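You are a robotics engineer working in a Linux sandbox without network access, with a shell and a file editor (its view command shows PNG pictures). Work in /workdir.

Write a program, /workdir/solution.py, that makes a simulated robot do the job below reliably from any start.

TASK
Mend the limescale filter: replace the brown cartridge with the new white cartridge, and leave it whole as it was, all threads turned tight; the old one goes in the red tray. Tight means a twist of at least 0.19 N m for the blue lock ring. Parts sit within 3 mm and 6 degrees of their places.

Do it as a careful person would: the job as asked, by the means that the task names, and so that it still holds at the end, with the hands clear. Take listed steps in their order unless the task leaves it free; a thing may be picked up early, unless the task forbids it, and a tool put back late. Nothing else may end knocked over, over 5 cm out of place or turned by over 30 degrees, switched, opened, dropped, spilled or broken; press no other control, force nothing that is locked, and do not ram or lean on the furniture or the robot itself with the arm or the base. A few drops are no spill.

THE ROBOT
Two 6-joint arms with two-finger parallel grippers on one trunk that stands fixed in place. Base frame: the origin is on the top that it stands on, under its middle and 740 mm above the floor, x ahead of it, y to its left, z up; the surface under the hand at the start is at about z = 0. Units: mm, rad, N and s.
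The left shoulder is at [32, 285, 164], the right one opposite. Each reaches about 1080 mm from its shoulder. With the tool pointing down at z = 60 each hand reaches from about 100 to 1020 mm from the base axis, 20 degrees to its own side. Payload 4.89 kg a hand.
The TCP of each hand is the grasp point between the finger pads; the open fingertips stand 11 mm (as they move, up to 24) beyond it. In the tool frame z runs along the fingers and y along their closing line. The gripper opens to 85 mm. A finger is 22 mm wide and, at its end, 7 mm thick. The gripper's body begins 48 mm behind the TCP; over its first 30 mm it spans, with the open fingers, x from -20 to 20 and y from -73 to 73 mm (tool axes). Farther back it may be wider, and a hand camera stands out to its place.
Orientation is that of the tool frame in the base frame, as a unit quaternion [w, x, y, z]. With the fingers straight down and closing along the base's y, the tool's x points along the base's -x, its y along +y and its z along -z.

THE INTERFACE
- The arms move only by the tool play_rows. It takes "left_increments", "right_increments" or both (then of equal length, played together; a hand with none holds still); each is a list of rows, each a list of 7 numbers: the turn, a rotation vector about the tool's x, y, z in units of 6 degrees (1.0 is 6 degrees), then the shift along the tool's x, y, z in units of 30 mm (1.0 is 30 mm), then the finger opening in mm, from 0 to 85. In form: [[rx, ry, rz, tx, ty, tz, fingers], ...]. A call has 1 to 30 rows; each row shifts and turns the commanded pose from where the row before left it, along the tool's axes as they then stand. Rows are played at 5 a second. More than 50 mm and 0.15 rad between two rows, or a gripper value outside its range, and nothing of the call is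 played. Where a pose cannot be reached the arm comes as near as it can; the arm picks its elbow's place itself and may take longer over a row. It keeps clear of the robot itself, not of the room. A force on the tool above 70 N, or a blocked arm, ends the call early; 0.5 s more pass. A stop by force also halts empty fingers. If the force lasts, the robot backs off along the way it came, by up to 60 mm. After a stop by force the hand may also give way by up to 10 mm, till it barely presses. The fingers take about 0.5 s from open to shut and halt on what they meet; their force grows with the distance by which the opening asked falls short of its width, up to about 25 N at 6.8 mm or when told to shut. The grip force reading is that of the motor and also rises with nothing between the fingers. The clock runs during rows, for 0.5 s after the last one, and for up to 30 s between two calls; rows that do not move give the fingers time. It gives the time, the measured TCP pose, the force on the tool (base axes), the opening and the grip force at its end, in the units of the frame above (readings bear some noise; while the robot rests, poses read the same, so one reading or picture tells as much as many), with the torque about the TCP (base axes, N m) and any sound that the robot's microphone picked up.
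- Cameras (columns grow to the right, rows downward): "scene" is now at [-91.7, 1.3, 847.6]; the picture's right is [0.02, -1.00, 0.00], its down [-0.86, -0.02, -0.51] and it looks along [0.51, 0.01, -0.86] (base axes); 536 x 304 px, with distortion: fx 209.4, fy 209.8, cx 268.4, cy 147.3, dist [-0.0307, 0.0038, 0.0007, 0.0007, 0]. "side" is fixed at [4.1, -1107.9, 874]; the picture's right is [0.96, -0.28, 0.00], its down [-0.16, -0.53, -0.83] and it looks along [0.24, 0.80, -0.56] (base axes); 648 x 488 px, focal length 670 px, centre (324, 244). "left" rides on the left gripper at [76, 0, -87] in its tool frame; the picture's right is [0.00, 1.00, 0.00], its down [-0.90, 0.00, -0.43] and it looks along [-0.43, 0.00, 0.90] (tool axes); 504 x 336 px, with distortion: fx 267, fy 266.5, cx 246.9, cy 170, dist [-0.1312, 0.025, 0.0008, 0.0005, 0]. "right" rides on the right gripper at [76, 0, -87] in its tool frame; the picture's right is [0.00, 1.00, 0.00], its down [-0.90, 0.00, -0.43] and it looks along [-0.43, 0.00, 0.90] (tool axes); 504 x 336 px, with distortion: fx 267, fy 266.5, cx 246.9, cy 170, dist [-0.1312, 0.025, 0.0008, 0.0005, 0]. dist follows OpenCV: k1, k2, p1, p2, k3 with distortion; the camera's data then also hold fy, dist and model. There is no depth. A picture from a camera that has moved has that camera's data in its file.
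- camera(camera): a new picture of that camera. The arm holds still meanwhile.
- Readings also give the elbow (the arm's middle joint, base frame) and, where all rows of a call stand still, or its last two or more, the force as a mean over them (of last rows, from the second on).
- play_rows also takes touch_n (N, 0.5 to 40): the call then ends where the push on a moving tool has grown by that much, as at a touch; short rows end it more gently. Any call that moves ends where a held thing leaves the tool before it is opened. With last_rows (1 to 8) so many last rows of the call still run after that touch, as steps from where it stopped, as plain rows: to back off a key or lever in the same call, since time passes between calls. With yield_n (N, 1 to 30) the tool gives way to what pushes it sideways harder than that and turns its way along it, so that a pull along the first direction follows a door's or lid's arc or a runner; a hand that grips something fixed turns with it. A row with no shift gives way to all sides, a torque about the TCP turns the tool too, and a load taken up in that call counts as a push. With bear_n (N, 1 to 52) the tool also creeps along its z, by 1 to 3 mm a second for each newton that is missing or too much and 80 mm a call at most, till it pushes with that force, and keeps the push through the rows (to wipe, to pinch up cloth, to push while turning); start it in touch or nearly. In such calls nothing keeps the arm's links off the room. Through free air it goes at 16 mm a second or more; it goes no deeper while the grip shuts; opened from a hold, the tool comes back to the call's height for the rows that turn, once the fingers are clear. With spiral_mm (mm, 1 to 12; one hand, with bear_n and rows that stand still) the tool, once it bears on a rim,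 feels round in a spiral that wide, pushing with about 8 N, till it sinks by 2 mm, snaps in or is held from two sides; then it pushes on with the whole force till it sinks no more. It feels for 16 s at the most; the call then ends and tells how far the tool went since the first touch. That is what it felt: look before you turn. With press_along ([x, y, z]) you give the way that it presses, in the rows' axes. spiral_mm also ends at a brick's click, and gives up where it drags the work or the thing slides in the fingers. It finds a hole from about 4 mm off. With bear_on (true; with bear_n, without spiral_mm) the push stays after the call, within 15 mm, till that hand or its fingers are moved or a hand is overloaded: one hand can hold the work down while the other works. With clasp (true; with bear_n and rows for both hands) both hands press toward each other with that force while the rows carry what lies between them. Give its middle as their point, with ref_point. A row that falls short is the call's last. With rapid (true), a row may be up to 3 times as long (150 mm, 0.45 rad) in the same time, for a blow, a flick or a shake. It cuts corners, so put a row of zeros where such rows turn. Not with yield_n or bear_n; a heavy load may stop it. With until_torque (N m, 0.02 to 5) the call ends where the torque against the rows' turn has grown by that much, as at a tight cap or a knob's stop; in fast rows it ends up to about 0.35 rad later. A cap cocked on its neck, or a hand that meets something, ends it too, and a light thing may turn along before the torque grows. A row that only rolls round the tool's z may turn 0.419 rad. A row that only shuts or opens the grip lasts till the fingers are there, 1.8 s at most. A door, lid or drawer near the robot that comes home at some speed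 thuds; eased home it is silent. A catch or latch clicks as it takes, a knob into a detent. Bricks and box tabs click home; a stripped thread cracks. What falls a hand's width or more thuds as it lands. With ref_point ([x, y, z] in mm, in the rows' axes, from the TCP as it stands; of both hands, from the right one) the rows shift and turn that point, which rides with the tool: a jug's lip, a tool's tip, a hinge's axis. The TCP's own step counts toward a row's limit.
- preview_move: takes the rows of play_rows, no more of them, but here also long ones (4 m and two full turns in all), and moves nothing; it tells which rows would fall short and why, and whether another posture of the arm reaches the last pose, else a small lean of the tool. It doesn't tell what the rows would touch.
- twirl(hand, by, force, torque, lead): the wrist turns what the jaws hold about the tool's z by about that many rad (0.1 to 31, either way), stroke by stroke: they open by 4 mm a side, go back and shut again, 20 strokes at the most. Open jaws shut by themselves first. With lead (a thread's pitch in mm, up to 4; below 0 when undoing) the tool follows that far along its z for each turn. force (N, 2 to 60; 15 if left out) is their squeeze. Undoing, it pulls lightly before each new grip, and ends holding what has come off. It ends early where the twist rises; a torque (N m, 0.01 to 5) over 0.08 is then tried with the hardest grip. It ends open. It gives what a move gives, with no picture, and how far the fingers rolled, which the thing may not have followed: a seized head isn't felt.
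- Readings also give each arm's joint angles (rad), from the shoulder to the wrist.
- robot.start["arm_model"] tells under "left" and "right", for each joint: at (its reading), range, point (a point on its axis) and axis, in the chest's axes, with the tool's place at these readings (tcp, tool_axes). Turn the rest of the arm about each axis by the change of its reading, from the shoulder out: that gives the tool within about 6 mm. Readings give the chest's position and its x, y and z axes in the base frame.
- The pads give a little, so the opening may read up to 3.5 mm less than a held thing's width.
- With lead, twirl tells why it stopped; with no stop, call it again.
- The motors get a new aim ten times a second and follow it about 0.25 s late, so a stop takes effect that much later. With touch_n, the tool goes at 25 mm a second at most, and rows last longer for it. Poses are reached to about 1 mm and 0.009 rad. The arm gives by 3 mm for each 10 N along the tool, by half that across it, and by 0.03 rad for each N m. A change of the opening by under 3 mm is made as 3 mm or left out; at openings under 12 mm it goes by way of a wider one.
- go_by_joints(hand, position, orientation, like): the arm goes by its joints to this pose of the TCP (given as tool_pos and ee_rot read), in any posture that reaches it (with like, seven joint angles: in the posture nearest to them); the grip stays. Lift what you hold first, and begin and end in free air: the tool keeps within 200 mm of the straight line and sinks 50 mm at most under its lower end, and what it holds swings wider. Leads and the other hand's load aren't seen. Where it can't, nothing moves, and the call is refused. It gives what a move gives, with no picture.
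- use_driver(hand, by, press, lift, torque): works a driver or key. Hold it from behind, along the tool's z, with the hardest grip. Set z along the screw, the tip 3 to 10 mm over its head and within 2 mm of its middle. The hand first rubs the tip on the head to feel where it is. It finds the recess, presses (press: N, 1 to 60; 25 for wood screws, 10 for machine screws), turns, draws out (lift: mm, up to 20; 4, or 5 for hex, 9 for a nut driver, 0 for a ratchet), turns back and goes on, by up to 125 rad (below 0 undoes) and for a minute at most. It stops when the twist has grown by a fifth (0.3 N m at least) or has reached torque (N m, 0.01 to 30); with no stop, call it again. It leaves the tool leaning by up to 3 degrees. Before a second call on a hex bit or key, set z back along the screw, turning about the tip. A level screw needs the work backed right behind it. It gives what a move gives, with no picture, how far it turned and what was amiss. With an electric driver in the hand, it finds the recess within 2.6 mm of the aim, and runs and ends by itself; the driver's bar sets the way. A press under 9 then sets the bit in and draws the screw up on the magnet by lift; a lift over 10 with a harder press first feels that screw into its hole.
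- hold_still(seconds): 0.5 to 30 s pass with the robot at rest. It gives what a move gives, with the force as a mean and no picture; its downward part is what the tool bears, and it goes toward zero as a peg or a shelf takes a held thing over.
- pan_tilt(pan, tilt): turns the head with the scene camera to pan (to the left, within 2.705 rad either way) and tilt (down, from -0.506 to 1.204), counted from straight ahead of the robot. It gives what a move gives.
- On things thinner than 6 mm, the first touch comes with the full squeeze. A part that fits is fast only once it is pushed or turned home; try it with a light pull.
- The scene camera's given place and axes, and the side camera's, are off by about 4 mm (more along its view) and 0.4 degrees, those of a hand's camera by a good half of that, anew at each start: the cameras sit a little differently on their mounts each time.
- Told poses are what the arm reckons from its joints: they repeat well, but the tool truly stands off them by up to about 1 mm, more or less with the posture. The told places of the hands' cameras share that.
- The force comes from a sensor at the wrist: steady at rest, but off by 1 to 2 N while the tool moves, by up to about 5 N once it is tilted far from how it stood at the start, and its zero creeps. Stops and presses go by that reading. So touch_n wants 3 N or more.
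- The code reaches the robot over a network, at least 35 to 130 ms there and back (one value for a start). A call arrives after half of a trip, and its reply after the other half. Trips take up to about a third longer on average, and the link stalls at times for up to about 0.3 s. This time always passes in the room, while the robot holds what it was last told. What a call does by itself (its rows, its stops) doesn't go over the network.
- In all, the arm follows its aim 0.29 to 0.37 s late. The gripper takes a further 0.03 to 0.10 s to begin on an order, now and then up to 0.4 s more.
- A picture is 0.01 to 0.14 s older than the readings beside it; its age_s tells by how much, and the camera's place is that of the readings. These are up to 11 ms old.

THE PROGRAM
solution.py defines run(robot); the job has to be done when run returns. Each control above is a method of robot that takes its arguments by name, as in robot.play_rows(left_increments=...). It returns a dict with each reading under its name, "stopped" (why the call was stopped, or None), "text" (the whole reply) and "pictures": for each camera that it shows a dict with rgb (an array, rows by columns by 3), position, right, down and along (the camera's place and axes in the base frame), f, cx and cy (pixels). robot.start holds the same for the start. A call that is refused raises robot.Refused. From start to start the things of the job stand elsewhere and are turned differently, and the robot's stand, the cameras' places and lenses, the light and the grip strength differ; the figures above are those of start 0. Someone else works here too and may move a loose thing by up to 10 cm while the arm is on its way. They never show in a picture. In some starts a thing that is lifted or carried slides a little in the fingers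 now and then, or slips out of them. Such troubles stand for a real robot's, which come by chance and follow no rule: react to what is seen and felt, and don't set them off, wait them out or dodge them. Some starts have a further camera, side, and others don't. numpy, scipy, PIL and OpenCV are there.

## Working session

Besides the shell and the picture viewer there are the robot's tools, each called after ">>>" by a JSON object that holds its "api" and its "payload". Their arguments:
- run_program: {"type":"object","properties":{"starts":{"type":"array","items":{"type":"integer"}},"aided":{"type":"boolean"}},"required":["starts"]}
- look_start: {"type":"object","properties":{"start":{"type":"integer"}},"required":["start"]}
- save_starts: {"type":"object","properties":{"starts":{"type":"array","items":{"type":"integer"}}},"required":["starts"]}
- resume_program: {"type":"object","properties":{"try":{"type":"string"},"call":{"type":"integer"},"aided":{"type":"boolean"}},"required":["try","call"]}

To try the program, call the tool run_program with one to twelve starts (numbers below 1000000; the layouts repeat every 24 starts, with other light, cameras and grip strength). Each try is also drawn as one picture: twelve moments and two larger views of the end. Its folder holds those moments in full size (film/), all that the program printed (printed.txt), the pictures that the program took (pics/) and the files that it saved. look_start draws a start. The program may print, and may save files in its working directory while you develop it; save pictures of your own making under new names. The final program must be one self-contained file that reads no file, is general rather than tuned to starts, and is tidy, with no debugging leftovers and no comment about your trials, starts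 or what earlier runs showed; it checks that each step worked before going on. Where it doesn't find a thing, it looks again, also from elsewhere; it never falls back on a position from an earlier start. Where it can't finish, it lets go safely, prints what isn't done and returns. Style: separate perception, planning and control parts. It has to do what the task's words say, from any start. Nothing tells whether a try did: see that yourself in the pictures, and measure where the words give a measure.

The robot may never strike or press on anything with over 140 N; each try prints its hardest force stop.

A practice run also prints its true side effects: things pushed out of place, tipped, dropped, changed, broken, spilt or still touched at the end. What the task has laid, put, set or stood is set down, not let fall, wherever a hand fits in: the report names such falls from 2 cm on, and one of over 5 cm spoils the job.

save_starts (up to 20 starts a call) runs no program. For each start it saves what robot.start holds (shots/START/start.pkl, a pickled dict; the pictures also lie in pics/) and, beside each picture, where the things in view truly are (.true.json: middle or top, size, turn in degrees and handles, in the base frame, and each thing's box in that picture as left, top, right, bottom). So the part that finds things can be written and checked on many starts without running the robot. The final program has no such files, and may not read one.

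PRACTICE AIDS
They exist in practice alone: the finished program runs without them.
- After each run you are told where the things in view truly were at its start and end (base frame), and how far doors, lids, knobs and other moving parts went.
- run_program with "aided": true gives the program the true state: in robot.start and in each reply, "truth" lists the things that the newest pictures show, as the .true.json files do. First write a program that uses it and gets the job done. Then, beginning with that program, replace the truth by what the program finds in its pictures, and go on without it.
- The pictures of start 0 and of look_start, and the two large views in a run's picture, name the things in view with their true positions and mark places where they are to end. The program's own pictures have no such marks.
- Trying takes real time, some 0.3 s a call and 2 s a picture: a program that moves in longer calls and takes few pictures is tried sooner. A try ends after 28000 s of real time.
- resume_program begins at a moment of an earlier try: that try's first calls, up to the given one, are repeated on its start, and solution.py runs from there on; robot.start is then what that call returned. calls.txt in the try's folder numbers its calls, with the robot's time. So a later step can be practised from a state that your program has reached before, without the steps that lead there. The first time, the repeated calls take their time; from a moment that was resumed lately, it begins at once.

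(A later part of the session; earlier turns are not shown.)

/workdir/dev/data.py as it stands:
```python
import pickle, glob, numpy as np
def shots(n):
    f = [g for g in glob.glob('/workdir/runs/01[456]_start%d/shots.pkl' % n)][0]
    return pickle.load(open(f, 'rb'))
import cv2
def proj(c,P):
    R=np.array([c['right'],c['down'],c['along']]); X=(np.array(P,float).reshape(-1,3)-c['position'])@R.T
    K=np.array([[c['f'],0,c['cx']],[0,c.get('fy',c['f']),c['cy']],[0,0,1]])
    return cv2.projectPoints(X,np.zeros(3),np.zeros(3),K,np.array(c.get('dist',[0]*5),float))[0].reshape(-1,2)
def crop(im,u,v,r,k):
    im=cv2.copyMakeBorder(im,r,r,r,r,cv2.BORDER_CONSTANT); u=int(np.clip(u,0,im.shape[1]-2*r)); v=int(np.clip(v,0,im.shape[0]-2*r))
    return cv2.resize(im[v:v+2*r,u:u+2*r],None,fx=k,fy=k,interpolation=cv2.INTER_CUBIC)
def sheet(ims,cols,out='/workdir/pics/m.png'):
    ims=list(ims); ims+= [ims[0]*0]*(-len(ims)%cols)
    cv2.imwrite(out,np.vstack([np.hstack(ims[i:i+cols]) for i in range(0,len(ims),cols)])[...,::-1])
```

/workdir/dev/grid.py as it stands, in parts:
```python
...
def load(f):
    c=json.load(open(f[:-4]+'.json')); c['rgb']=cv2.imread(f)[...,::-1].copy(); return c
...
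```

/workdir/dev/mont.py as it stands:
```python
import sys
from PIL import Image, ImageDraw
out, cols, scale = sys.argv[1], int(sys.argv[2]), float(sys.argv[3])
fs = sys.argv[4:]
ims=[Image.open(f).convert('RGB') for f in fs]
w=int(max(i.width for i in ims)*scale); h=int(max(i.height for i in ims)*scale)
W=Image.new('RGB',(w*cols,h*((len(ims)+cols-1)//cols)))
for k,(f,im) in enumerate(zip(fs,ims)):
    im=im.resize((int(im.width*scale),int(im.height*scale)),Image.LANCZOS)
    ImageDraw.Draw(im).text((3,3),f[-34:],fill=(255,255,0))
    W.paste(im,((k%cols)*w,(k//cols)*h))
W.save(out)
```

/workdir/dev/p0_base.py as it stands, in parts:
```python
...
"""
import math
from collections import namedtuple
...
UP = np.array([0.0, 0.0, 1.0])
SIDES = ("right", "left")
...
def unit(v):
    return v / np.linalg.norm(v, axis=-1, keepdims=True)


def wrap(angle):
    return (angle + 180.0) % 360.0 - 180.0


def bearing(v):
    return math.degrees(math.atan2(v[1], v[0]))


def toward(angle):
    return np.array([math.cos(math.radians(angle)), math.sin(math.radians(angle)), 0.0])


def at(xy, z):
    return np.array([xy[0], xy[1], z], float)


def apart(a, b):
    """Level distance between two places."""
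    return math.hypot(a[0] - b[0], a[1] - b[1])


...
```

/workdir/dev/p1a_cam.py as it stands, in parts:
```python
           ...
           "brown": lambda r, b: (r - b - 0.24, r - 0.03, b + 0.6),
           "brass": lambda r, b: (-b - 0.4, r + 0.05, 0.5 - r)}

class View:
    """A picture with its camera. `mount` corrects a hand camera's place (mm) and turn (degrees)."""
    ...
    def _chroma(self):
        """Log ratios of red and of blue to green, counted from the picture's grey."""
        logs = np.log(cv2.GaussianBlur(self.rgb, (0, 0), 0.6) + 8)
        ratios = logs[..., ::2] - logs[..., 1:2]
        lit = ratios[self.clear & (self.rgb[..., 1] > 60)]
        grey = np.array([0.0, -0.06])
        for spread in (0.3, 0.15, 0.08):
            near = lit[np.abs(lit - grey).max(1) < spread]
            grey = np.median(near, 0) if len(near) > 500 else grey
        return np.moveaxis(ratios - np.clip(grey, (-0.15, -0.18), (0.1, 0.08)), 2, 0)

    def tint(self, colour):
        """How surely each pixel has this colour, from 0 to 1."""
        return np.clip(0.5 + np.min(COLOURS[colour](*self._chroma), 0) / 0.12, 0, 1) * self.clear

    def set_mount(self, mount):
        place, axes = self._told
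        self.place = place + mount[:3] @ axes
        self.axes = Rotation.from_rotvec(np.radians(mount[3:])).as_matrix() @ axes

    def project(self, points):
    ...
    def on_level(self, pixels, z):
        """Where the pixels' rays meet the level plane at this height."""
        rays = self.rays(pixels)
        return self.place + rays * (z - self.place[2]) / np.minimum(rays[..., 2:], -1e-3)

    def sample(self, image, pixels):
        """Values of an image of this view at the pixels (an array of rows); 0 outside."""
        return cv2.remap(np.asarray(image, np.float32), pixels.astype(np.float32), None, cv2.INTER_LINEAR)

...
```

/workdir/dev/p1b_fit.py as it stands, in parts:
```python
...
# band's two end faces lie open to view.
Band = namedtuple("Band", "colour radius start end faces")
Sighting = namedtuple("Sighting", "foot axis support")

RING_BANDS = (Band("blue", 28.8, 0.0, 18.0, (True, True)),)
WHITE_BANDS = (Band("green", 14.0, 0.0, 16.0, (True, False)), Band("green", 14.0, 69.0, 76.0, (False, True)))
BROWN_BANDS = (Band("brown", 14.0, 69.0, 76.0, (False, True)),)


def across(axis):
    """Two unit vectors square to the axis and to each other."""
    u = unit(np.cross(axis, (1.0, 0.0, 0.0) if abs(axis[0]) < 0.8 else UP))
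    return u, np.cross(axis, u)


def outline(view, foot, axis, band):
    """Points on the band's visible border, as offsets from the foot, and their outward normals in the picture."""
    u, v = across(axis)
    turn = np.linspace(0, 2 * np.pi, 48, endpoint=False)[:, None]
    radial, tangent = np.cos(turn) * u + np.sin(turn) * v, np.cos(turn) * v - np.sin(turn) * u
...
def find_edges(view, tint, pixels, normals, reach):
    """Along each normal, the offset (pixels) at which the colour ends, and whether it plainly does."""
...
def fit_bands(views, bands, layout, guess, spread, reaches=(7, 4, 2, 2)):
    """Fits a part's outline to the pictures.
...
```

View /workdir/pics/m.png

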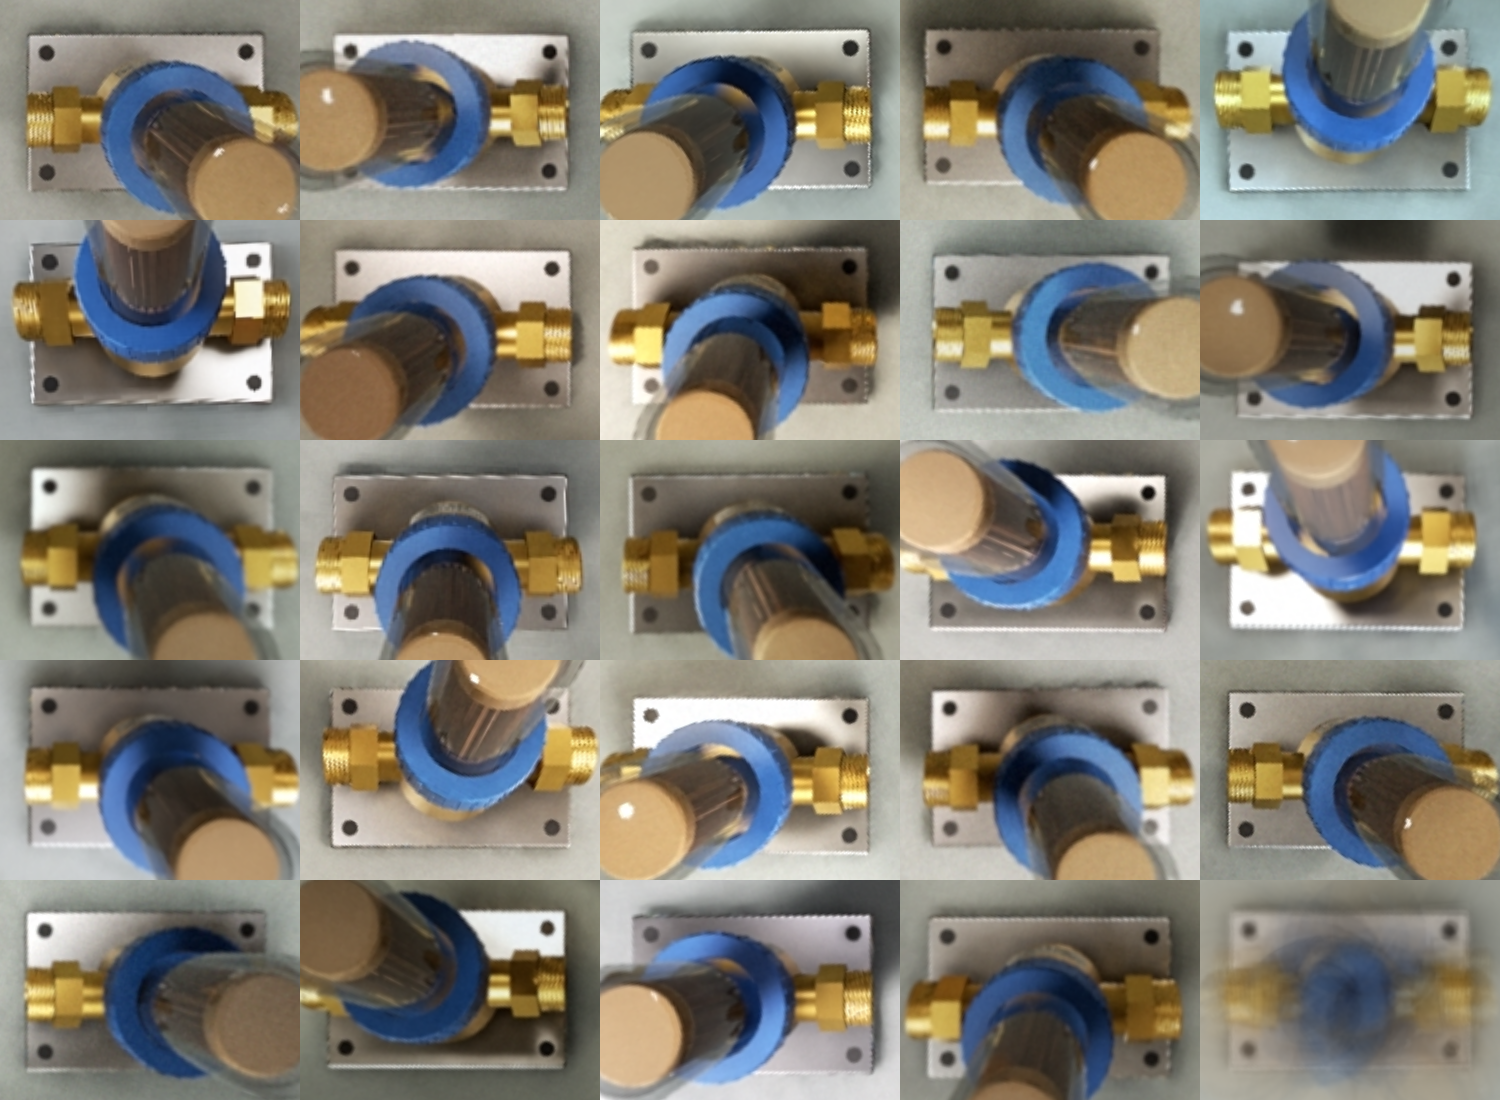

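```bash
cd /workdir && cat > dev/p1c_plate.py <<'E'


# The head is known by the four holes in its steel plate and by the brass unions between them.
PLATE_HOLES = np.array([(50.0, 30.0), (-50.0, 30.0), (-50.0, -30.0), (50.0, -30.0)])
PLATE_TOP = 4.0
Plate = namedtuple("Plate", "xy yaw holes pixels")


def on_plate(xy, yaw, offsets, z):
    offsets = np.asarray(offsets, float)
    return at(xy, z) + offsets[:, :1] * toward(yaw) + offsets[:, 1:] * toward(yaw + 90.0)


def dark_spots(view, near, half, cell=0.75):
    """Places of round dark spots of a plate hole's size."""
    steps = np.arange(-half, half, cell)
    grid = np.stack([*np.meshgrid(near[0] + steps, near[1] + steps), np.full((len(steps),) * 2, PLATE_TOP)], -1)
    pixels = view.project(grid)
    grey = cv2.GaussianBlur(np.log(view.sample(view.rgb.mean(2), pixels) + 20), (0, 0), 0.9 / cell)
    turns = np.linspace(0, 2 * np.pi, 12, endpoint=False)
    around = np.sort([np.roll(grey, np.round(6.5 / cell * np.array([math.cos(a), math.sin(a)])).astype(int), (0, 1))
                      for a in turns], 0)[1]
    depth = cv2.GaussianBlur(around - cv2.dilate(grey, np.ones((5, 5))), (0, 0), 1.0)
    peaks = (depth == cv2.dilate(depth, np.ones((11, 11)))) & (depth > 0.06)
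    peaks &= ndimage.binary_erosion(view.sample(view.clear, pixels) > 0.99, iterations=12)
    spots = []
    for row, column in sorted(np.argwhere(peaks), key=lambda peak: -depth[tuple(peak)])[:24]:
        spot = grid[row, column]
        for _ in range(2):
            radial = np.column_stack([np.cos(turns), np.sin(turns), 0 * turns])
            lines = spot + radial[:, None] * np.linspace(1.5, 6.5, 21)[:, None]
            profile = view.sample(view.rgb.mean(2), view.project(lines))
            low, high = np.median(profile[:, :3]), profile[:, -3:].mean(1, keepdims=True)
            rims = np.clip((high - profile) / np.maximum(high - low, 1.0), 0, 1).sum(1) * 0.25
            spot = spot + np.clip(rims - np.median(rims), -1.5, 1.5) @ radial / 6
        if abs(np.median(rims) + 1.4 - 4.0) < 1.0 and np.std(rims) < 0.7:
            spots.append(spot)
    return np.reshape(spots, (-1, 3))


def find_plate(view, near, half=190.0):
    """The head's plate within reach of a place, or None."""
    spots, brass = dark_spots(view, near, half), view.tint("brass")
    unions = [(sense * x, y) for sense in (-1, 1) for x in (38, 44, 50, 56) for y in (-6, 0, 6)]
    best, best_score = None, 2.3
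    for (i, j), (a, b) in itertools.product(itertools.permutations(range(len(spots)), 2), ((0, 1), (1, 2), (0, 2), (1, 3))):
        model = PLATE_HOLES[b] - PLATE_HOLES[a]
        if abs(apart(spots[i], spots[j]) / np.linalg.norm(model) - 1) > 0.035:
            continue
        yaw = bearing(spots[j] - spots[i]) - bearing(model)
        xy = ((spots[i] + spots[j]) / 2 - on_plate((0, 0), yaw, PLATE_HOLES[[a, b]], 0).mean(0))[:2]
        gaps = np.linalg.norm(on_plate(xy, yaw, PLATE_HOLES, PLATE_TOP)[:, None] - spots, axis=2)
        holes = np.nonzero(gaps.min(1) < 3.5)[0]
        golden = view.sample(brass, view.project(on_plate(xy, yaw, unions, 28.0))[None]).mean()
        score = len(holes) + golden - 0.02 * gaps.min(1)[holes].sum()
        if golden > 0.15 and score > best_score:
            best, best_score = Plate(xy, yaw, holes, view.project(spots[gaps.argmin(1)[holes]])), score
    return best and fit_plate([view], [best])[0]


def fit_plate(views, plates, with_mount=False):
    """One plate pose for all these sightings, the camera's mount if asked for, and the worst miss in pixels."""
    first = plates[0]
    flips = [2 * (abs(wrap(plate.yaw - first.yaw)) > 90) for plate in plates]

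    def residuals(unknowns):
        corners = on_plate(unknowns[:2], unknowns[2], PLATE_HOLES, PLATE_TOP)
        misses = []
        for view, plate, flip in zip(views, plates, flips):
            if with_mount:
                view.set_mount(unknowns[3:])
            misses.append((view.project(corners[(plate.holes + flip) % 4]) - plate.pixels).ravel())
        return np.concatenate(misses + [0.25 * unknowns[3:] / np.repeat([1.6, 0.15], 3)[:len(unknowns) - 3]])

    fit = least_squares(residuals, np.r_[first.xy, first.yaw, np.zeros(6 * with_mount)], loss="soft_l1", f_scale=0.4)
    worst = np.abs(residuals(fit.x)).max()
    return first._replace(xy=fit.x[:2], yaw=fit.x[2]), fit.x[3:], worst
E
sed -i 's/^import math$/import itertools\nimport math/' dev/p0_base.py
cat > dev/t_p.py <<'E'
import sys,time; sys.path.insert(0,'/workdir/dev')
from data import *
for f in ('p0_base','p1a_cam','p1b_fit','p1c_plate'): exec(open('/workdir/dev/%s.py'%f).read())
np.set_printoptions(precision=2,suppress=True,linewidth=190)
M={}
for n in range(24):
    S=shots(n); t=S[-1]['truth']['limescale filter head']; H=np.array(t['centre']); out=[]; t0=time.time()
    for side in SIDES:
        V=[View(s['pic']) for s in S if s['tag']=='ring' and s['cam']==side]
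        PL=[find_plate(v,H+(20,30,0)) for v in V]
        cnt=''.join(str(0 if p is None else len(p.holes)) for p in PL)
        V=[v for v,p in zip(V,PL) if p]; PL=[p for p in PL if p]
        p,m,w=fit_plate(V,PL,True); M[n,side]=m,p
        R=np.array([fit_bands([v],RING_BANDS,lambda x:(at(x,42.6),UP),H[:2],np.array([20,20.]))[0] for v in V])
        out.append('%s %s y%.1f m%s w%.2f ring%s'%(cnt,p.xy-H[:2],wrap(2*(p.yaw-t['yaw']))/2,m[:3],w,R.mean(0)-p.xy))
    print(n,' | '.join(out),'%.1f'%(time.time()-t0))
print(np.mean([m for m,p in M.values()],0),np.std([m for m,p in M.values()],0))
pickle.dump({k:v[0] for k,v in M.items()},open('/workdir/dev/mounts.pkl','wb'))
E
python3 dev/t_p.py
```

```text
0 3433 [0.57 0.07] y-0.3 m[-1.2   0.56 -0.28] w0.27 ring[-0.06  0.1 ] | 3433 [0.42 0.15] y-0.2 m[ 0.01 -1.52 -1.14] w0.31 ring[-0.15  0.09] 0.9
1 3333 [0.39 0.1 ] y0.2 m[ 0.01  0.35 -1.57] w0.34 ring[-0.23 -0.09] | 3333 [0.73 0.01] y-0.1 m[ 0.47 -2.34  3.16] w0.49 ring[-0.09 -0.09] 0.9
2 3433 [-0.16 -0.15] y-0.5 m[ 2.08 -0.57  3.74] w0.58 ring[-0.07  0.08] | 3433 [0.48 0.23] y-0.7 m[-0.25  0.27  2.54] w0.40 ring[-0.09  0.01] 0.9
3 3343 [-0.38 -0.92] y0.3 m[-1.81  4.06 -1.3 ] w0.63 ring[-0.01  0.1 ] | 3333 [-0.37 -0.59] y-0.1 m[ 2.33 -1.62  2.93] w0.46 ring[0.2  0.04] 1.0
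4 4334 [ 0.39 -0.16] y-0.3 m[-0.04  1.65  2.26] w0.35 ring[-0.08 -0.17] | 4334 [ 0.68 -0.19] y-0.6 m[ 1.63 -0.37  4.55] w0.71 ring[-0.17 -0.07] 0.9
5 4334 [-0.26  0.9 ] y-0.5 m[-0.15 -0.74  3.68] w0.57 ring[0.01 0.06] | 4334 [0.39 0.95] y-0.5 m[-1.31 -2.9   3.35] w0.52 ring[ 0.01 -0.01] 0.9
6 3433 [ 0.19 -0.28] y0.2 m[-0.55  0.92  0.63] w0.23 ring[0.02 0.07] | 3433 [ 0.65 -0.49] y0.4 m[1.09 0.88 1.97] w0.36 ring[0.09 0.19] 0.8
7 3333 [-0.3   0.19] y-0.3 m[-2.18 -1.43 -1.33] w0.34 ring[-0.01  0.02] | 3433 [-0.57  0.36] y-0.1 m[-0.69  1.3  -1.59] w0.31 ring[0.42 0.08] 0.9
8 3433 [-0.37  0.31] y-0.3 m[-1.   -0.77 -0.7 ] w0.39 ring[-0.13 -0.07] | 3433 [-0.    0.13] y-0.1 m[-0.05  0.17  2.24] w0.55 ring[0.37 0.07] 0.9
9 3333 [ 0.11 -0.13] y0.1 m[ 3.38  1.76 -0.36] w0.53 ring[-0.1   0.02] | 3433 [ 0.49 -0.33] y0.1 m[ 0.87 -0.18  3.72] w0.58 ring[-0.03  0.06] 0.9
10 3340 [-1.02 -0.72] y0.2 m[-1.78  0.07  9.16] w1.43 ring[ 0.25 -0.04] | 3333 [-0.41 -0.32] y0.3 m[ 0.62 -0.23  4.51] w0.70 ring[ 0.62 -0.28] 0.9
11 3433 [ 0.81 -0.11] y-0.1 m[-0.01 -0.03 -4.13] w0.65 ring[-0.18  0.04] | 3433 [ 0.63 -0.77] y-0.2 m[ 0.28 -1.52  4.8 ] w0.75 ring[-0.16  0.04] 0.8
12 3323 [ 0.2  -0.07] y-0.5 m[-0.98  1.5   2.55] w0.40 ring[0.1  0.12] | 3323 [ 1.04 -0.65] y-0.6 m[ 0.02 -0.61  1.11] w0.19 ring[0.25 0.17] 0.9
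13 3433 [1.02 0.19] y0.2 m[ 1.53 -0.7   0.27] w0.24 ring[-0.3   0.04] | 3433 [0.63 0.43] y0.5 m[ 0.33 -0.05 -1.19] w0.19 ring[-0.  -0.1] 0.9
14 3343 [-0.05  0.03] y0.6 m[ 1.43 -0.35 -3.07] w0.48 ring[-0.12  0.01] | 3343 [-0.15 -0.25] y0.4 m[ 0.99 -0.83  0.22] w0.15 ring[-0.12  0.01] 0.9
15 3343 [0.03 0.68] y0.1 m[1.93 2.41 1.07] w0.38 ring[-0.05 -0.07] | 3343 [ 0.4  -0.13] y0.5 m[0.64 1.11 3.54] w0.55 ring[-0.01  0.03] 0.9
16 4233 [0.48 0.37] y-0.1 m[ 0.83 -1.77  2.29] w0.89 ring[-0.06  0.01] | 3233 [0.39 0.16] y-0.0 m[1.09 0.42 4.76] w0.74 ring[0.51 0.02] 0.9
17 3343 [0.5  0.51] y0.2 m[ 1.5  -0.35 -1.4 ] w0.23 ring[-0.23 -0.02] | 3343 [ 0.12 -0.41] y0.0 m[ 0.44 -0.96  0.7 ] w0.34 ring[0.07 0.21] 0.9
18 3333 [-0.67 -0.14] y-0.6 m[ 0.82  1.11 -2.88] w0.58 ring[ 0.17 -0.06] | 3333 [-1.19  0.38] y-0.4 m[1.3  0.3  0.68] w0.41 ring[ 0.6  -0.07] 1.0
19 3343 [0.18 0.08] y0.5 m[-0.93  1.53 -0.49] w0.36 ring[-0.1   0.03] | 3343 [ 0.11 -0.13] y0.2 m[2.12 0.3  0.8 ] w0.33 ring[0.05 0.02] 0.8
20 3433 [0.63 0.36] y-0.1 m[ 2.04 -1.47  0.07] w0.32 ring[-0.15  0.07] | 3433 [ 1.27 -0.36] y-0.1 m[0.46 1.15 4.4 ] w0.69 ring[ 0.1  -0.07] 0.8
21 3433 [ 0.64 -0.34] y0.2 m[-1.81  2.24  3.11] w0.49 ring[-0.18  0.01] | 3433 [ 1.02 -0.16] y0.2 m[-1.   -2.15  0.42] w0.34 ring[ 0.02 -0.06] 0.9
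22 3433 [-0.28 -0.41] y-0.4 m[ 1.78 -0.68  2.88] w0.45 ring[0.04 0.08] | 3433 [-0.03  0.36] y-0.3 m[0.13 0.38 6.26] w0.98 ring[0.01 0.09] 0.9
23 3433 [0.05 0.22] y-0.4 m[-1.14  1.62 -0.77] w0.25 ring[-0.    0.12] | 3433 [0.12 0.27] y-0.1 m[ 0.32 -3.74  3.44] w0.58 ring[0.22 0.2 ] 0.9
[ 0.32 -0.04  1.45  0.01 -0.02 -0.  ] [1.24 1.45 2.61 0.05 0.05 0.01]
```

```bash
cd /workdir && sed -i 's/^PLATE_TOP = 4.0/PLATE_TOP = 5.2/; s/np.repeat(\[1.6, 0.15\], 3)\[:len(unknowns) - 3\]/MOUNT_SPREAD[:len(unknowns) - 3]/; s/^Plate = namedtuple/MOUNT_SPREAD = np.array([1.4, 1.4, 2.6, 0.15, 0.15, 0.15])\nPlate = namedtuple/; s/"brass": lambda r, b: (-b - 0.4, r + 0.05, 0.5 - r)/"brass": lambda r, b: (-b - 0.38, r + 0.05, 0.1 - b - r)/' dev/p1c_plate.py dev/p1a_cam.py
cat > dev/p1d_find.py <<'E'


def blobs(view, colour, z, smallest, largest):
    """Middle and width (mm) of each patch of a colour, taken as lying at this height."""
    mask = cv2.morphologyEx((view.tint(colour) > 0.5).astype(np.uint8), cv2.MORPH_CLOSE, np.ones((3, 3)))
    found = []
    for contour in cv2.findContours(mask, cv2.RETR_EXTERNAL, cv2.CHAIN_APPROX_NONE)[0]:
        if cv2.contourArea(contour) >= 5:
            border = view.on_level(contour[:, 0], z)[:, :2].astype(np.float32)
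            middle, sides, _ = cv2.minAreaRect(border)
            if smallest <= max(sides) <= largest:
                found.append(Blob(at(middle, z), min(sides), max(sides)))
    return found


def fit_part(views, part, foot, axis, spread):
    """Refines a part's pose; `spread` is the doubt about its height (mm) and about its lean (rad)."""
    u = unit(np.cross(axis, UP)) if abs(axis[2]) < 0.9 else across(axis)[0]
    v = np.cross(u, axis)
    pivot = part.bands[-1].end if abs(axis[2]) > 0.9 else part.length / 2

    def layout(unknowns):
        turned = unit(axis + unknowns[3] * u + unknowns[4] * v)
        return unknowns[:3] - pivot * turned, turned

    swing = spread[1] if abs(axis[2]) > 0.9 else 0.3
    unknowns, support = fit_bands(views, part.bands, layout, np.r_[foot + pivot * axis, 0, 0],
                                  np.array([30.0, 30.0, spread[0], swing, spread[1]]))
    return Sighting(*layout(unknowns), support)


def find_cartridge(view, part, near, reach=170.0):
    """The best match for a standing or lying cartridge around a place, or None."""
    colour, guesses = part.bands[0].colour, []
    for top in blobs(view, colour, part.length + 4, 20, 45):
        guesses.append((top.place - part.length * UP, UP, (4.0, 0.005)))
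    caps = blobs(view, colour, part.width * 0.6, 14, 45)
    for a, b in itertools.permutations(caps, 2):
        if 54 < apart(a.place, b.place) < 80:
            axis = unit(b.place - a.place)
            middle = at((a.place + b.place) / 2 - 2.2 * axis, part.width / 2)
            guesses.append((middle - axis * part.length / 2, axis, (2.0, 0.04)))
    found = [fit_part([view], part, *guess) for guess in guesses if apart(guess[0], near) < reach]
    return max((s for s in found if s.support > 0.4), key=lambda s: s.support, default=None)


def find_tray(view, near, reach=220.0):
    trays = [blob.place for blob in blobs(view, "red", TRAY_RIM, 115, 155)
             if blob.narrow > 115 and apart(blob.place, near) < reach]
    return min(trays, key=lambda place: apart(place, near), default=None)
E
python3 - <<'E'
s=open('/workdir/dev/p1b_fit.py').read()
a=s.index('Band = namedtuple'); b=s.index('def across')
s=s[:a]+'''Band = namedtuple("Band", "colour radius start end faces")
Part = namedtuple("Part", "name length width grip bands")
Sighting = namedtuple("Sighting", "foot axis support")
Blob = namedtuple("Blob", "place narrow wide")


def cartridge(name, colour):
    return Part(name, 76.0, 28.0, 58.0, (Band(colour, 14.0, 0.0, 16.0, (True, False)),
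                                         Band(colour, 14.0, 69.0, 76.0, (False, True))))


NEW = cartridge("white cartridge", "green")
OLD = cartridge("brown cartridge", "brown")
DOME = Part("dome with the lock ring", 86.0, 38.0, 63.0, (Band("blue", 28.8, 0.6, 18.6, (True, True)),))
TRAY_RIM, TRAY_FLOOR = 30.0, 4.0


'''+s[b:]
open('/workdir/dev/p1b_fit.py','w').write(s)
E
cat > dev/see.py <<'E'
import sys,time; sys.path.insert(0,'/workdir/dev')
from data import *
for f in ('p0_base','p1a_cam','p1b_fit','p1c_plate','p1d_find'): exec(open('/workdir/dev/%s.py'%f).read())
np.set_printoptions(precision=2,suppress=True,linewidth=190)
def draw(v,foot,axis,bands,r=60,k=2.5):
    c=np.clip(v.project(foot+axis*(bands[0].start+bands[-1].end)/2).astype(int),0,(v.width,v.height)); im=crop(v.rgb.astype(np.uint8),c[0],c[1],r,k)
    for b in bands:
        p,nn=outline(v,foot,axis,b)
        if not len(p): continue
        px=v.project(foot+p); o,pl=find_edges(v,v.tint(b.colour),px,nn,2)
        for q,e,g in zip(px,px+o[:,None]*nn,pl):
            cv2.circle(im,tuple(((q-c+r+.5)*k).astype(int)),1,(255,255,0),-1)
            if g: cv2.circle(im,tuple(((e-c+r+.5)*k).astype(int)),1,(255,0,0),-1)
    return im
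E
cat > dev/t_c.py <<'E'
exec(open('/workdir/dev/see.py').read())
ims=[]
for n in range(24):
    S=shots(n); T=S[-1]['truth']; H=np.array(T['limescale filter head']['centre']); M={}; out=[]
    for side in SIDES:
        V=[View(s['pic']) for s in S if s['tag']=='ring' and s['cam']==side]; PL=[find_plate(v,H) for v in V]
        p,M[side],w=fit_plate([v for v,p in zip(V,PL) if p],[p for p in PL if p],True)
        if w>.7 or None in PL: out.append('[%s w%.2f %s]'%(side,w,[p is not None for p in PL]))
    t=T['white cartridge']; W=np.array(t['centre']); VV=[]
    for s in S:
        if s['tag'] in('cart_hi','cart'):
            v=View(s['pic'],M['left']); VV.append(v); f=find_cartridge(v,NEW,W)
            out.append('none' if f is None else '%s s%.2f'%(f.foot+38*f.axis-W,f.support))
        if s['tag']=='tray':
            r=find_tray(View(s['pic'],M['right']),T['red tray']['centre']); out.append('tray %s'%(None if r is None else (r-T['red tray']['centre'])[:2].round(0)))
    if f: 
        f=fit_part(VV,NEW,f.foot,f.axis,(5,.05)); out.append('both %s s%.2f ax %s yaw %.1f'%(f.foot+38*f.axis-W,f.support,f.axis,wrap(bearing(f.axis)-t['yaw']) if t['tilt'] else 0))
        ims.append(draw(v,f.foot,f.axis,NEW.bands,50))
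    print(n,' | '.join(out))
sheet(ims,6)
E
python3 dev/t_c.py
```

```text
0 tray [-0. -0.] | [ 0.04  0.07 -2.82] s0.62 | [ 0.91  0.3  -2.45] s0.94 | both [ 0.45  0.19 -1.57] s0.57 ax [-0.  0.  1.] yaw 0.0
1 tray [-1.  0.] | [ 2.48  0.41 -6.93] s0.51 | [ 1.64 -0.15 -2.64] s0.93 | both [ 1.52 -0.22 -2.31] s0.43 ax [-0.    0.01  1.  ] yaw 0.0
2 tray [-1. -1.] | [ 1.11  0.52 -2.73] s0.74 | both [ 1.58  0.49 -5.32] s0.74 ax [ 0.56  0.83 -0.07] yaw -91.0
3 [right w0.80 [True, True, True, True]] | tray [-1. -2.] | [-0.34 -0.69 -2.76] s0.87 | both [ 0.18 -0.72 -5.6 ] s0.90 ax [-0.47  0.88  0.02] yaw 91.1
4 tray [-1.  0.] | [ 0.48  0.65 -4.47] s0.54 | [ 0.99  0.85 -3.05] s0.83 | both [ 0.68  0.87 -2.29] s0.53 ax [-0.01 -0.    1.  ] yaw 0.0
5 tray [-1.  0.] | [ 3.48  1.38 -7.67] s0.46 | [ 1.57  0.96 -2.69] s0.87 | both [ 1.58  1.02 -2.66] s0.38 ax [-0.  0.  1.] yaw 0.0
6 tray [-1. -0.] | [ 0.32  0.11 -2.36] s0.69 | [ 0.53  0.66 -1.25] s0.76 | both [ 0.49  0.6  -1.53] s0.75 ax [ 0.46  0.88 -0.1 ] yaw 86.7
7 tray [-0. -1.] | [-0.23  0.34 -3.43] s0.50 | [ 1.69  0.2  -3.39] s0.83 | both [ 0.05  0.18 -0.01] s0.53 ax [-0.02  0.    1.  ] yaw 0.0
8 tray [-1.  0.] | none | none
9 [ 0.16 -0.36 -3.57] s0.67 | [ 0.94 -0.23 -2.42] s0.91 | both [ 0.45 -0.42 -1.55] s0.68 ax [-0.    0.01  1.  ] yaw 0.0
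10 [right w0.77 [True, True, True, True]] | tray [-2. -1.] | [ 1.46  0.41 -5.14] s0.57 | [ 0.69  0.59 -2.86] s0.86 | both [ 0.84  0.58 -2.98] s0.54 ax [-0. -0.  1.] yaw 0.0
11 tray [-0. -0.] | [-0.95 -0.96  1.84] s0.68 | [ 0.45 -0.43  0.35] s0.86 | both [ 0.67 -0.29 -0.64] s0.46 ax [ 0.02 -0.01  1.  ] yaw 0.0
12 tray [ 1. -1.] | [ 3.93 -0.38 -9.09] s0.58 | [ 2.37 -0.13 -3.82] s0.71 | both [ 2.57 -0.11 -4.18] s0.58 ax [-0.01 -0.    1.  ] yaw 0.0
13 tray [-1. -0.] | [ 2.86  0.18 -7.7 ] s0.52 | [ 1.08  0.27 -3.27] s0.87 | both [ 1.25  0.4  -3.58] s0.45 ax [-0. -0.  1.] yaw 0.0
14 tray [-1. -0.] | [-0.08 -0.87 -2.53] s0.79 | [ 0.84 -1.08 -2.76] s0.69 | both [ 0.29 -0.88 -2.17] s0.67 ax [-0.65  0.76 -0.  ] yaw 90.2
15 tray [-1.  1.] | [ 1.4 -0.7 -0.9] s0.66 | [ 1.05 -0.31 -1.65] s0.70 | both [ 1.42 -0.37 -2.64] s0.66 ax [-0.92  0.38 -0.01] yaw 89.6
16 tray [-2. -0.] | [ 0.48  0.18 -3.61] s0.65 | [ 1.02  0.18 -2.2 ] s0.87 | both [ 0.47  0.18 -1.05] s0.54 ax [-0.01  0.    1.  ] yaw 0.0
17 tray [-1. -1.] | [ 3.07 -0.08 -9.  ] s0.67 | [ 0.81  0.44 -2.5 ] s0.88 | both [ 0.95  0.44 -2.87] s0.45 ax [ 0. -0.  1.] yaw 0.0
18 tray [-2. -1.] | [-0.95  0.51 -2.96] s0.50 | [ 0.29  0.34 -1.9 ] s0.75 | both [-0.18  0.36 -0.91] s0.32 ax [-0. -0.  1.] yaw 0.0
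19 tray [-1.  0.] | [-0.87  0.02  0.8 ] s0.63 | [ 0.5   0.2  -1.98] s0.88 | both [ 0.66  0.08 -2.55] s0.65 ax [0. 0. 1.] yaw 0.0
20 tray [-10.   6.] | [ 0.9  -0.41 -2.45] s0.73 | [ 1.22 -0.69 -1.22] s0.69 | both [ 0.84 -0.73 -1.32] s0.67 ax [-0.36 -0.93  0.05] yaw 87.7
21 tray [ 0. -0.] | [ 1.8   0.61 -2.1 ] s0.68 | [ 0.8   0.08 -0.81] s0.76 | both [ 1.03  0.11 -1.29] s0.63 ax [ 1.   -0.06 -0.05] yaw 89.7
22 tray [-1. -1.] | [ 2.77 -0.39 -7.5 ] s0.49 | both [ 1.6  -0.71 -5.35] s0.61 ax [-0.04  0.01  1.  ] yaw 0.0
23 tray [-1. -1.] | [ 3.1   0.03 -7.37] s0.70 | [ 1.79  0.02 -2.34] s0.94 | both [ 1.79  0.01 -2.38] s0.67 ax [0. 0. 1.] yaw 0.0
```

View /workdir/pics/m.png

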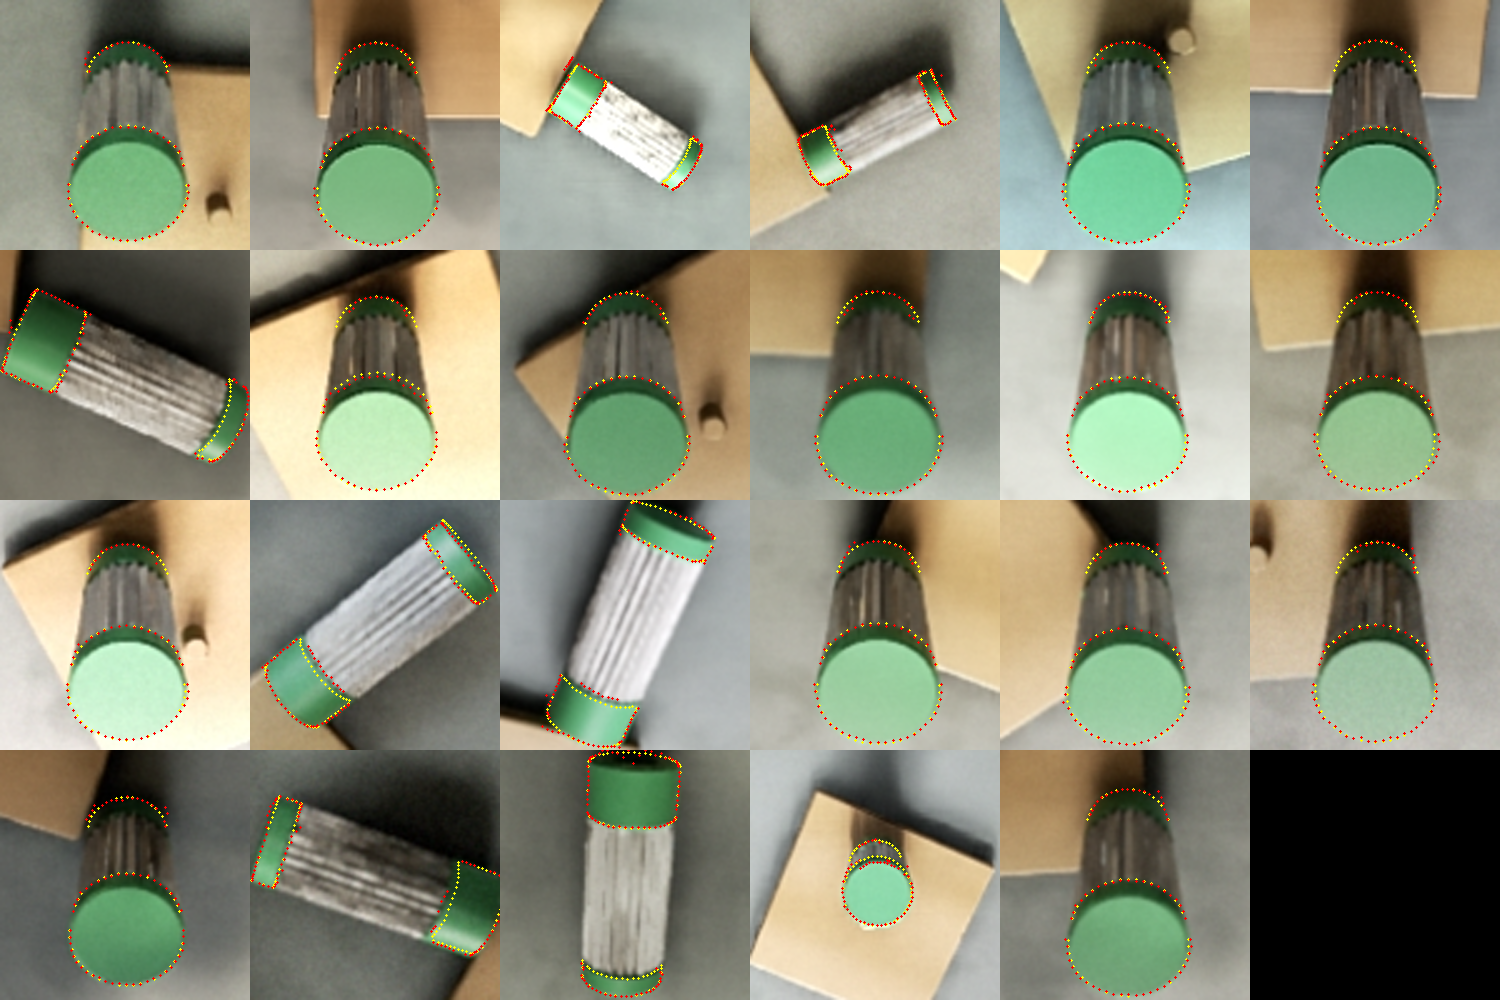

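```bash
cd /workdir && cat > dev/t_d.py <<'E'
exec(open('/workdir/dev/see.py').read())
D=[];RV=[]
for n in range(24):
    S=shots(n); T=S[-1]['truth']; H=np.array(T['limescale filter head']['centre'])
    V=[View(s['pic']) for s in S if s['tag']=='ring' and s['cam']=='left']; PL=[find_plate(v,H) for v in V]
    p,M,w=fit_plate(V,PL,True); RV.append((V,p))
    for s in S:
        if s['tag'] in('cart','cart_hi'): D.append((n,s['tag'],View(s['pic'],M),T['white cartridge']))
for r,a,b in ((14,16,69),(13.75,18,70),(13.75,18,70.5),(13.75,18.5,71),(13.6,18,70)):
    P=NEW._replace(bands=(Band('green',r,0,a,(True,False)),Band('green',r,b,76,(False,True)))); R={}
    for n,tag,v,t in D:
        f=find_cartridge(v,P,t['centre'])
        if f: R.setdefault((tag,t['tilt']>0),[]).append([*(f.foot+38*f.axis-t['centre']),f.support])
        else: print('miss',n,tag)
    print(r,a,b,*['%s %s sd%s'%(k,np.mean(x,0),np.std(x,0)[:3]) for k,x in R.items()],sep='\n   ')
for r,a,b in ((28.8,.6,18.6),(28.5,.6,18.6),(28.5,3,18.6),(28.5,6,18.6),(28.8,6,18.6),(28.2,6,18.6),(28.5,10,18.6)):
    P=DOME._replace(bands=(Band('blue',r,a,b,(True,True)),)); R=[];R2=[]
    for V,p in RV:
        for v in V:
            f=fit_part([v],P,at(p.xy,42),UP,(5,.005)); d=f.foot-at(p.xy,42); R.append([d@v.axes[0],d@np.cross(v.axes[0],UP),d[2],f.support])
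            x,q=fit_bands([v],P.bands,lambda x:(at(p.xy,x[0]),UP),[42.],np.array([10.])); R2.append(x[0]-42)
    print(r,a,b,np.mean(R,0),np.std(R,0),'z only %.2f %.2f'%(np.mean(R2),np.std(R2)))
v=[d[2] for d in D if d[0]==8][-1]; print(blobs(v,'green',17,5,60))
sheet([v.rgb.astype(np.uint8),cv2.cvtColor((v.tint('green')*255).astype(np.uint8),cv2.COLOR_GRAY2RGB)],2)
E
python3 dev/t_d.py
```

```text
miss 8 cart_hi
miss 8 cart
14
   16
   69
   ('cart_hi', False) [ 1.33  0.12 -4.91  0.58] sd[1.68 0.51 3.15]
   ('cart', False) [ 1.12  0.23 -2.48  0.86] sd[0.56 0.37 0.91]
   ('cart_hi', True) [ 0.73 -0.2  -2.26  0.74] sd[0.73 0.57 0.59]
   ('cart', True) [ 0.89 -0.27 -1.54  0.72] sd[0.23 0.61 0.67]
13.75
   18
   70
   ('cart_hi', False) [ 1.19  0.16 -4.03  0.62] sd[1.43 0.54 3.07]
   ('cart', False) [-0.25  0.22 -0.08  0.85] sd[0.56 0.37 0.86]
   ('cart_hi', True) [-0.08 -0.23 -1.44  0.75] sd[1.77 0.77 1.06]
   ('cart', True) [ 0.12 -0.28 -1.17  0.67] sd[1.48 0.71 0.91]
13.75
   18
   70.5
   ('cart_hi', False) [ 1.19  0.17 -4.07  0.62] sd[1.38 0.52 3.  ]
   ('cart', False) [-0.59  0.23  0.41  0.85] sd[0.57 0.35 0.82]
   ('cart_hi', True) [-0.12 -0.24 -1.22  0.72] sd[1.81 0.76 0.85]
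   ('cart', True) [ 0.19 -0.37 -1.26  0.68] sd[1.4  0.7  1.04]
13.75
   18.5
   71
   ('cart_hi', False) [ 1.15  0.17 -4.01  0.64] sd[1.36 0.53 3.11]
   ('cart', False) [-0.98  0.24  0.96  0.82] sd[0.66 0.35 0.84]
   ('cart_hi', True) [-0.17 -0.29 -0.91  0.69] sd[1.81 0.78 0.95]
   ('cart', True) [ 0.08 -0.42 -1.09  0.66] sd[1.4  0.76 1.17]
13.6
   18
   70
   ('cart_hi', False) [ 1.25  0.16 -3.8   0.63] sd[1.23 0.56 3.02]
   ('cart', False) [-0.8   0.21  0.97  0.84] sd[0.57 0.37 0.89]
   ('cart_hi', True) [-0.05 -0.18 -1.32  0.75] sd[1.76 0.74 0.97]
   ('cart', True) [ 0.12 -0.29 -0.95  0.66] sd[1.48 0.7  0.87]
28.8 0.6 18.6 [0.06 0.29 0.05 0.59] [0.23 0.42 0.81 0.07] z only 0.59 0.71
28.5 0.6 18.6 [ 0.06 -0.36  1.74  0.59] [0.24 0.47 0.81 0.07] z only 0.95 0.74
28.5 3 18.6 [ 0.06 -0.87  2.18  0.6 ] [0.22 0.53 0.8  0.07] z only 0.59 0.92
28.5 6 18.6 [ 0.05 -1.5   2.61  0.6 ] [0.21 0.49 0.79 0.06] z only 0.43 1.55
28.8 6 18.6 [ 0.05 -0.8   0.85  0.6 ] [0.2  0.49 0.77 0.06] z only -0.56 0.90
28.2 6 18.6 [ 0.05 -2.21  4.35  0.6 ] [0.21 0.48 0.81 0.06] z only 1.31 2.30
28.5 10 18.6 [ 0.06 -2.16  2.9   0.56] [0.22 0.57 0.78 0.06] z only 0.04 2.82
[Blob(place=array([355.08, 239.94,  17.  ]), narrow=2.359426975250244, wide=9.199394226074219), Blob(place=array([353.42, 309.66,  17.  ]), narrow=10.751513481140137, wide=27.898426055908203), Blob(place=array([329.43, 267.18,  17.  ]), narrow=3.1757314205169678, wide=5.413873195648193), Blob(place=array([334.95, 247.61,  17.  ]), narrow=20.567686080932617, wide=33.833683013916016)]
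```

View /workdir/pics/m.png

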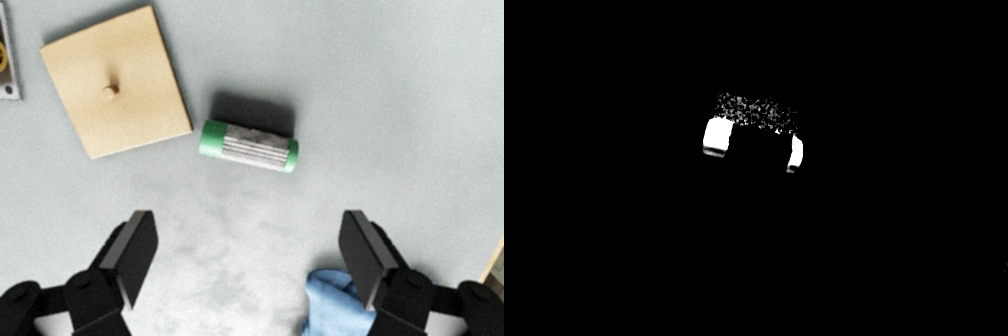

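```bash
cd /workdir && sed -i 's/(0, 0), 0.6) + 8)/(0, 0), 0.7) + 14)/' dev/p1a_cam.py && sed -i 's/Band(colour, 14.0, 0.0, 16.0/Band(colour, 13.8, 0.0, 17.0/; s/Band(colour, 14.0, 69.0, 76.0/Band(colour, 13.8, 69.7, 76.0/' dev/p1b_fit.py && python3 dev/t_c.py | cut -c1-150 | sed -n '1,24p' | awk '{print}' | grep -E "none|^8 |^2 |^20 |right|left"; for r in 010 011 012 013; do ls runs/${r}_start0/pics/*_right.png | wc -l; done; python3 - <<'E'
import pickle
s=pickle.load(open('/workdir/shots/0/start.pkl','rb')); print(s['arm_model']['right']['range'])
E
python3 dev/mont.py pics/m.png 4 0.7 $(ls runs/010_start0/pics/*_right.png | tail -6) $(ls runs/011_start0/pics/*_right.png | tail -6)
```

```text
2 tray [-1. -1.] | [ 0.77  0.28 -1.55] s0.73 | both [ 1.01  0.26 -2.83] s0.73 ax [ 0.55  0.83 -0.03] yaw -90.6
3 [right w0.80 [True, True, True, True]] | tray [-2. -2.] | [-0.22 -0.84 -2.67] s0.94 | both [ 0.5  -0.97 -6.5 ] s0.93 ax [-0.47  0.88  0.05] yaw 91.2
8 tray [-1. -0.] | [-4.52  1.22 -1.23] s0.45 | none
10 [right w0.77 [True, True, True, True]] | tray [-2. -1.] | [ 1.23  0.46 -3.68] s0.68 | [-0.35  0.6  -0.99] s0.86 | both [ 0.36  0.54 -2.05] s0.54 ax
20 tray [-10.   6.] | [ 0.94 -0.18 -2.48] s0.72 | [ 1.08 -0.75 -1.49] s0.58 | both [ 0.99 -0.65 -1.8 ] s0.52 ax [-0.36 -0.93  0.04] yaw 88.1
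18
0
0
1
[[-2.96706, 2.96706], [-1.65806, 1.95477], [0.0, 0.0], [0.03491, 2.86234], [-1.15192, 4.76475], [-2.96706, 2.96706], [-3.05433, 3.05433]]ls: cannot access 'runs/011_start0/pics/*_right.png': No such file or directory
ls: cannot access 'runs/012_start0/pics/*_right.png': No such file or directory
ls: cannot access 'runs/011_start0/pics/*_right.png': No such file or directory
```

View /workdir/pics/m.png

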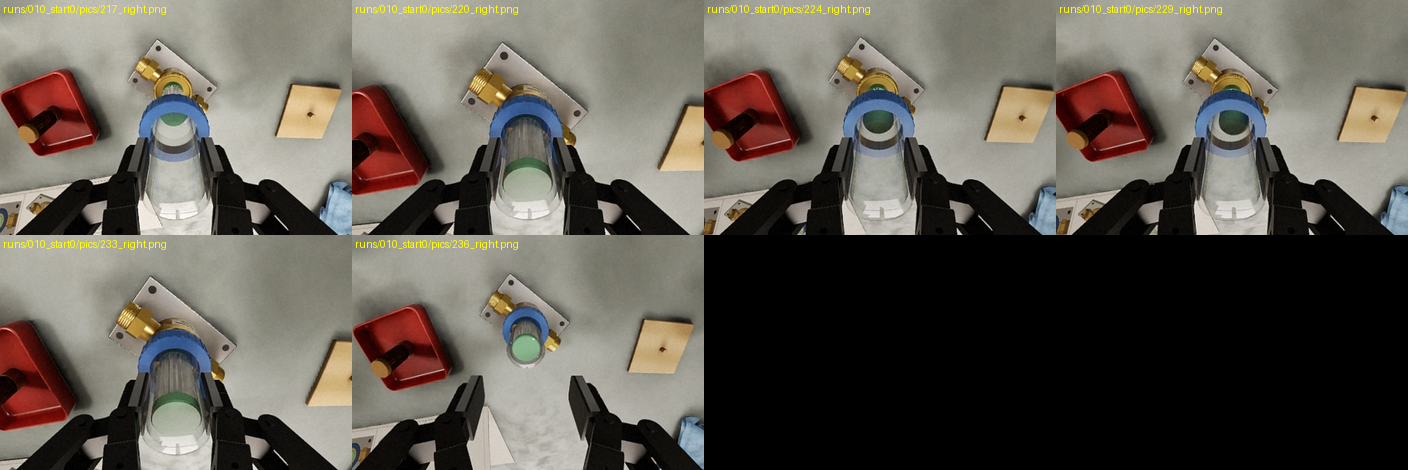

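```bash
cd /workdir && cat > dev/t_e.py <<'E'
exec(open('/workdir/dev/see.py').read())
ims=[]
for n in (8,20,14):
    S=shots(n); s=S[-1]; v=View(s['pic'],pickle.load(open('/workdir/dev/mounts.pkl','rb'))[n,'left']); t=s['truth']['white cartridge']
    c=v.project(t['centre']).astype(int); r,b=v._chroma
    print(blobs(v,'green',17,5,60))
    for im in (v.rgb,np.dstack([v.tint('green')*255]*3),np.dstack([np.clip(128-r*400,0,255)]*3),np.dstack([np.clip(128-b*400,0,255)]*3)): ims.append(crop(im.astype(np.uint8),*c,60,2.5))
sheet(ims,4)
E
python3 dev/t_e.py
```

```text
[Blob(place=array([354.52, 239.75,  17.  ]), narrow=1.9198341369628906, wide=8.364495277404785), Blob(place=array([353.35, 309.44,  17.  ]), narrow=10.594267845153809, wide=26.92412567138672), Blob(place=array([337.13, 247.04,  17.  ]), narrow=20.452980041503906, wide=27.98172378540039)]
[Blob(place=array([121.75, 140.87,  17.  ]), narrow=21.330204010009766, wide=36.50554656982422), Blob(place=array([99.82, 79.84, 17.  ]), narrow=10.809004783630371, wide=31.810632705688477)]
[Blob(place=array([ 328.55, -143.42,   17.  ]), narrow=21.635162353515625, wide=32.03068542480469), Blob(place=array([286.69, -93.51,  17.  ]), narrow=10.847336769104004, wide=30.424442291259766)]
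```

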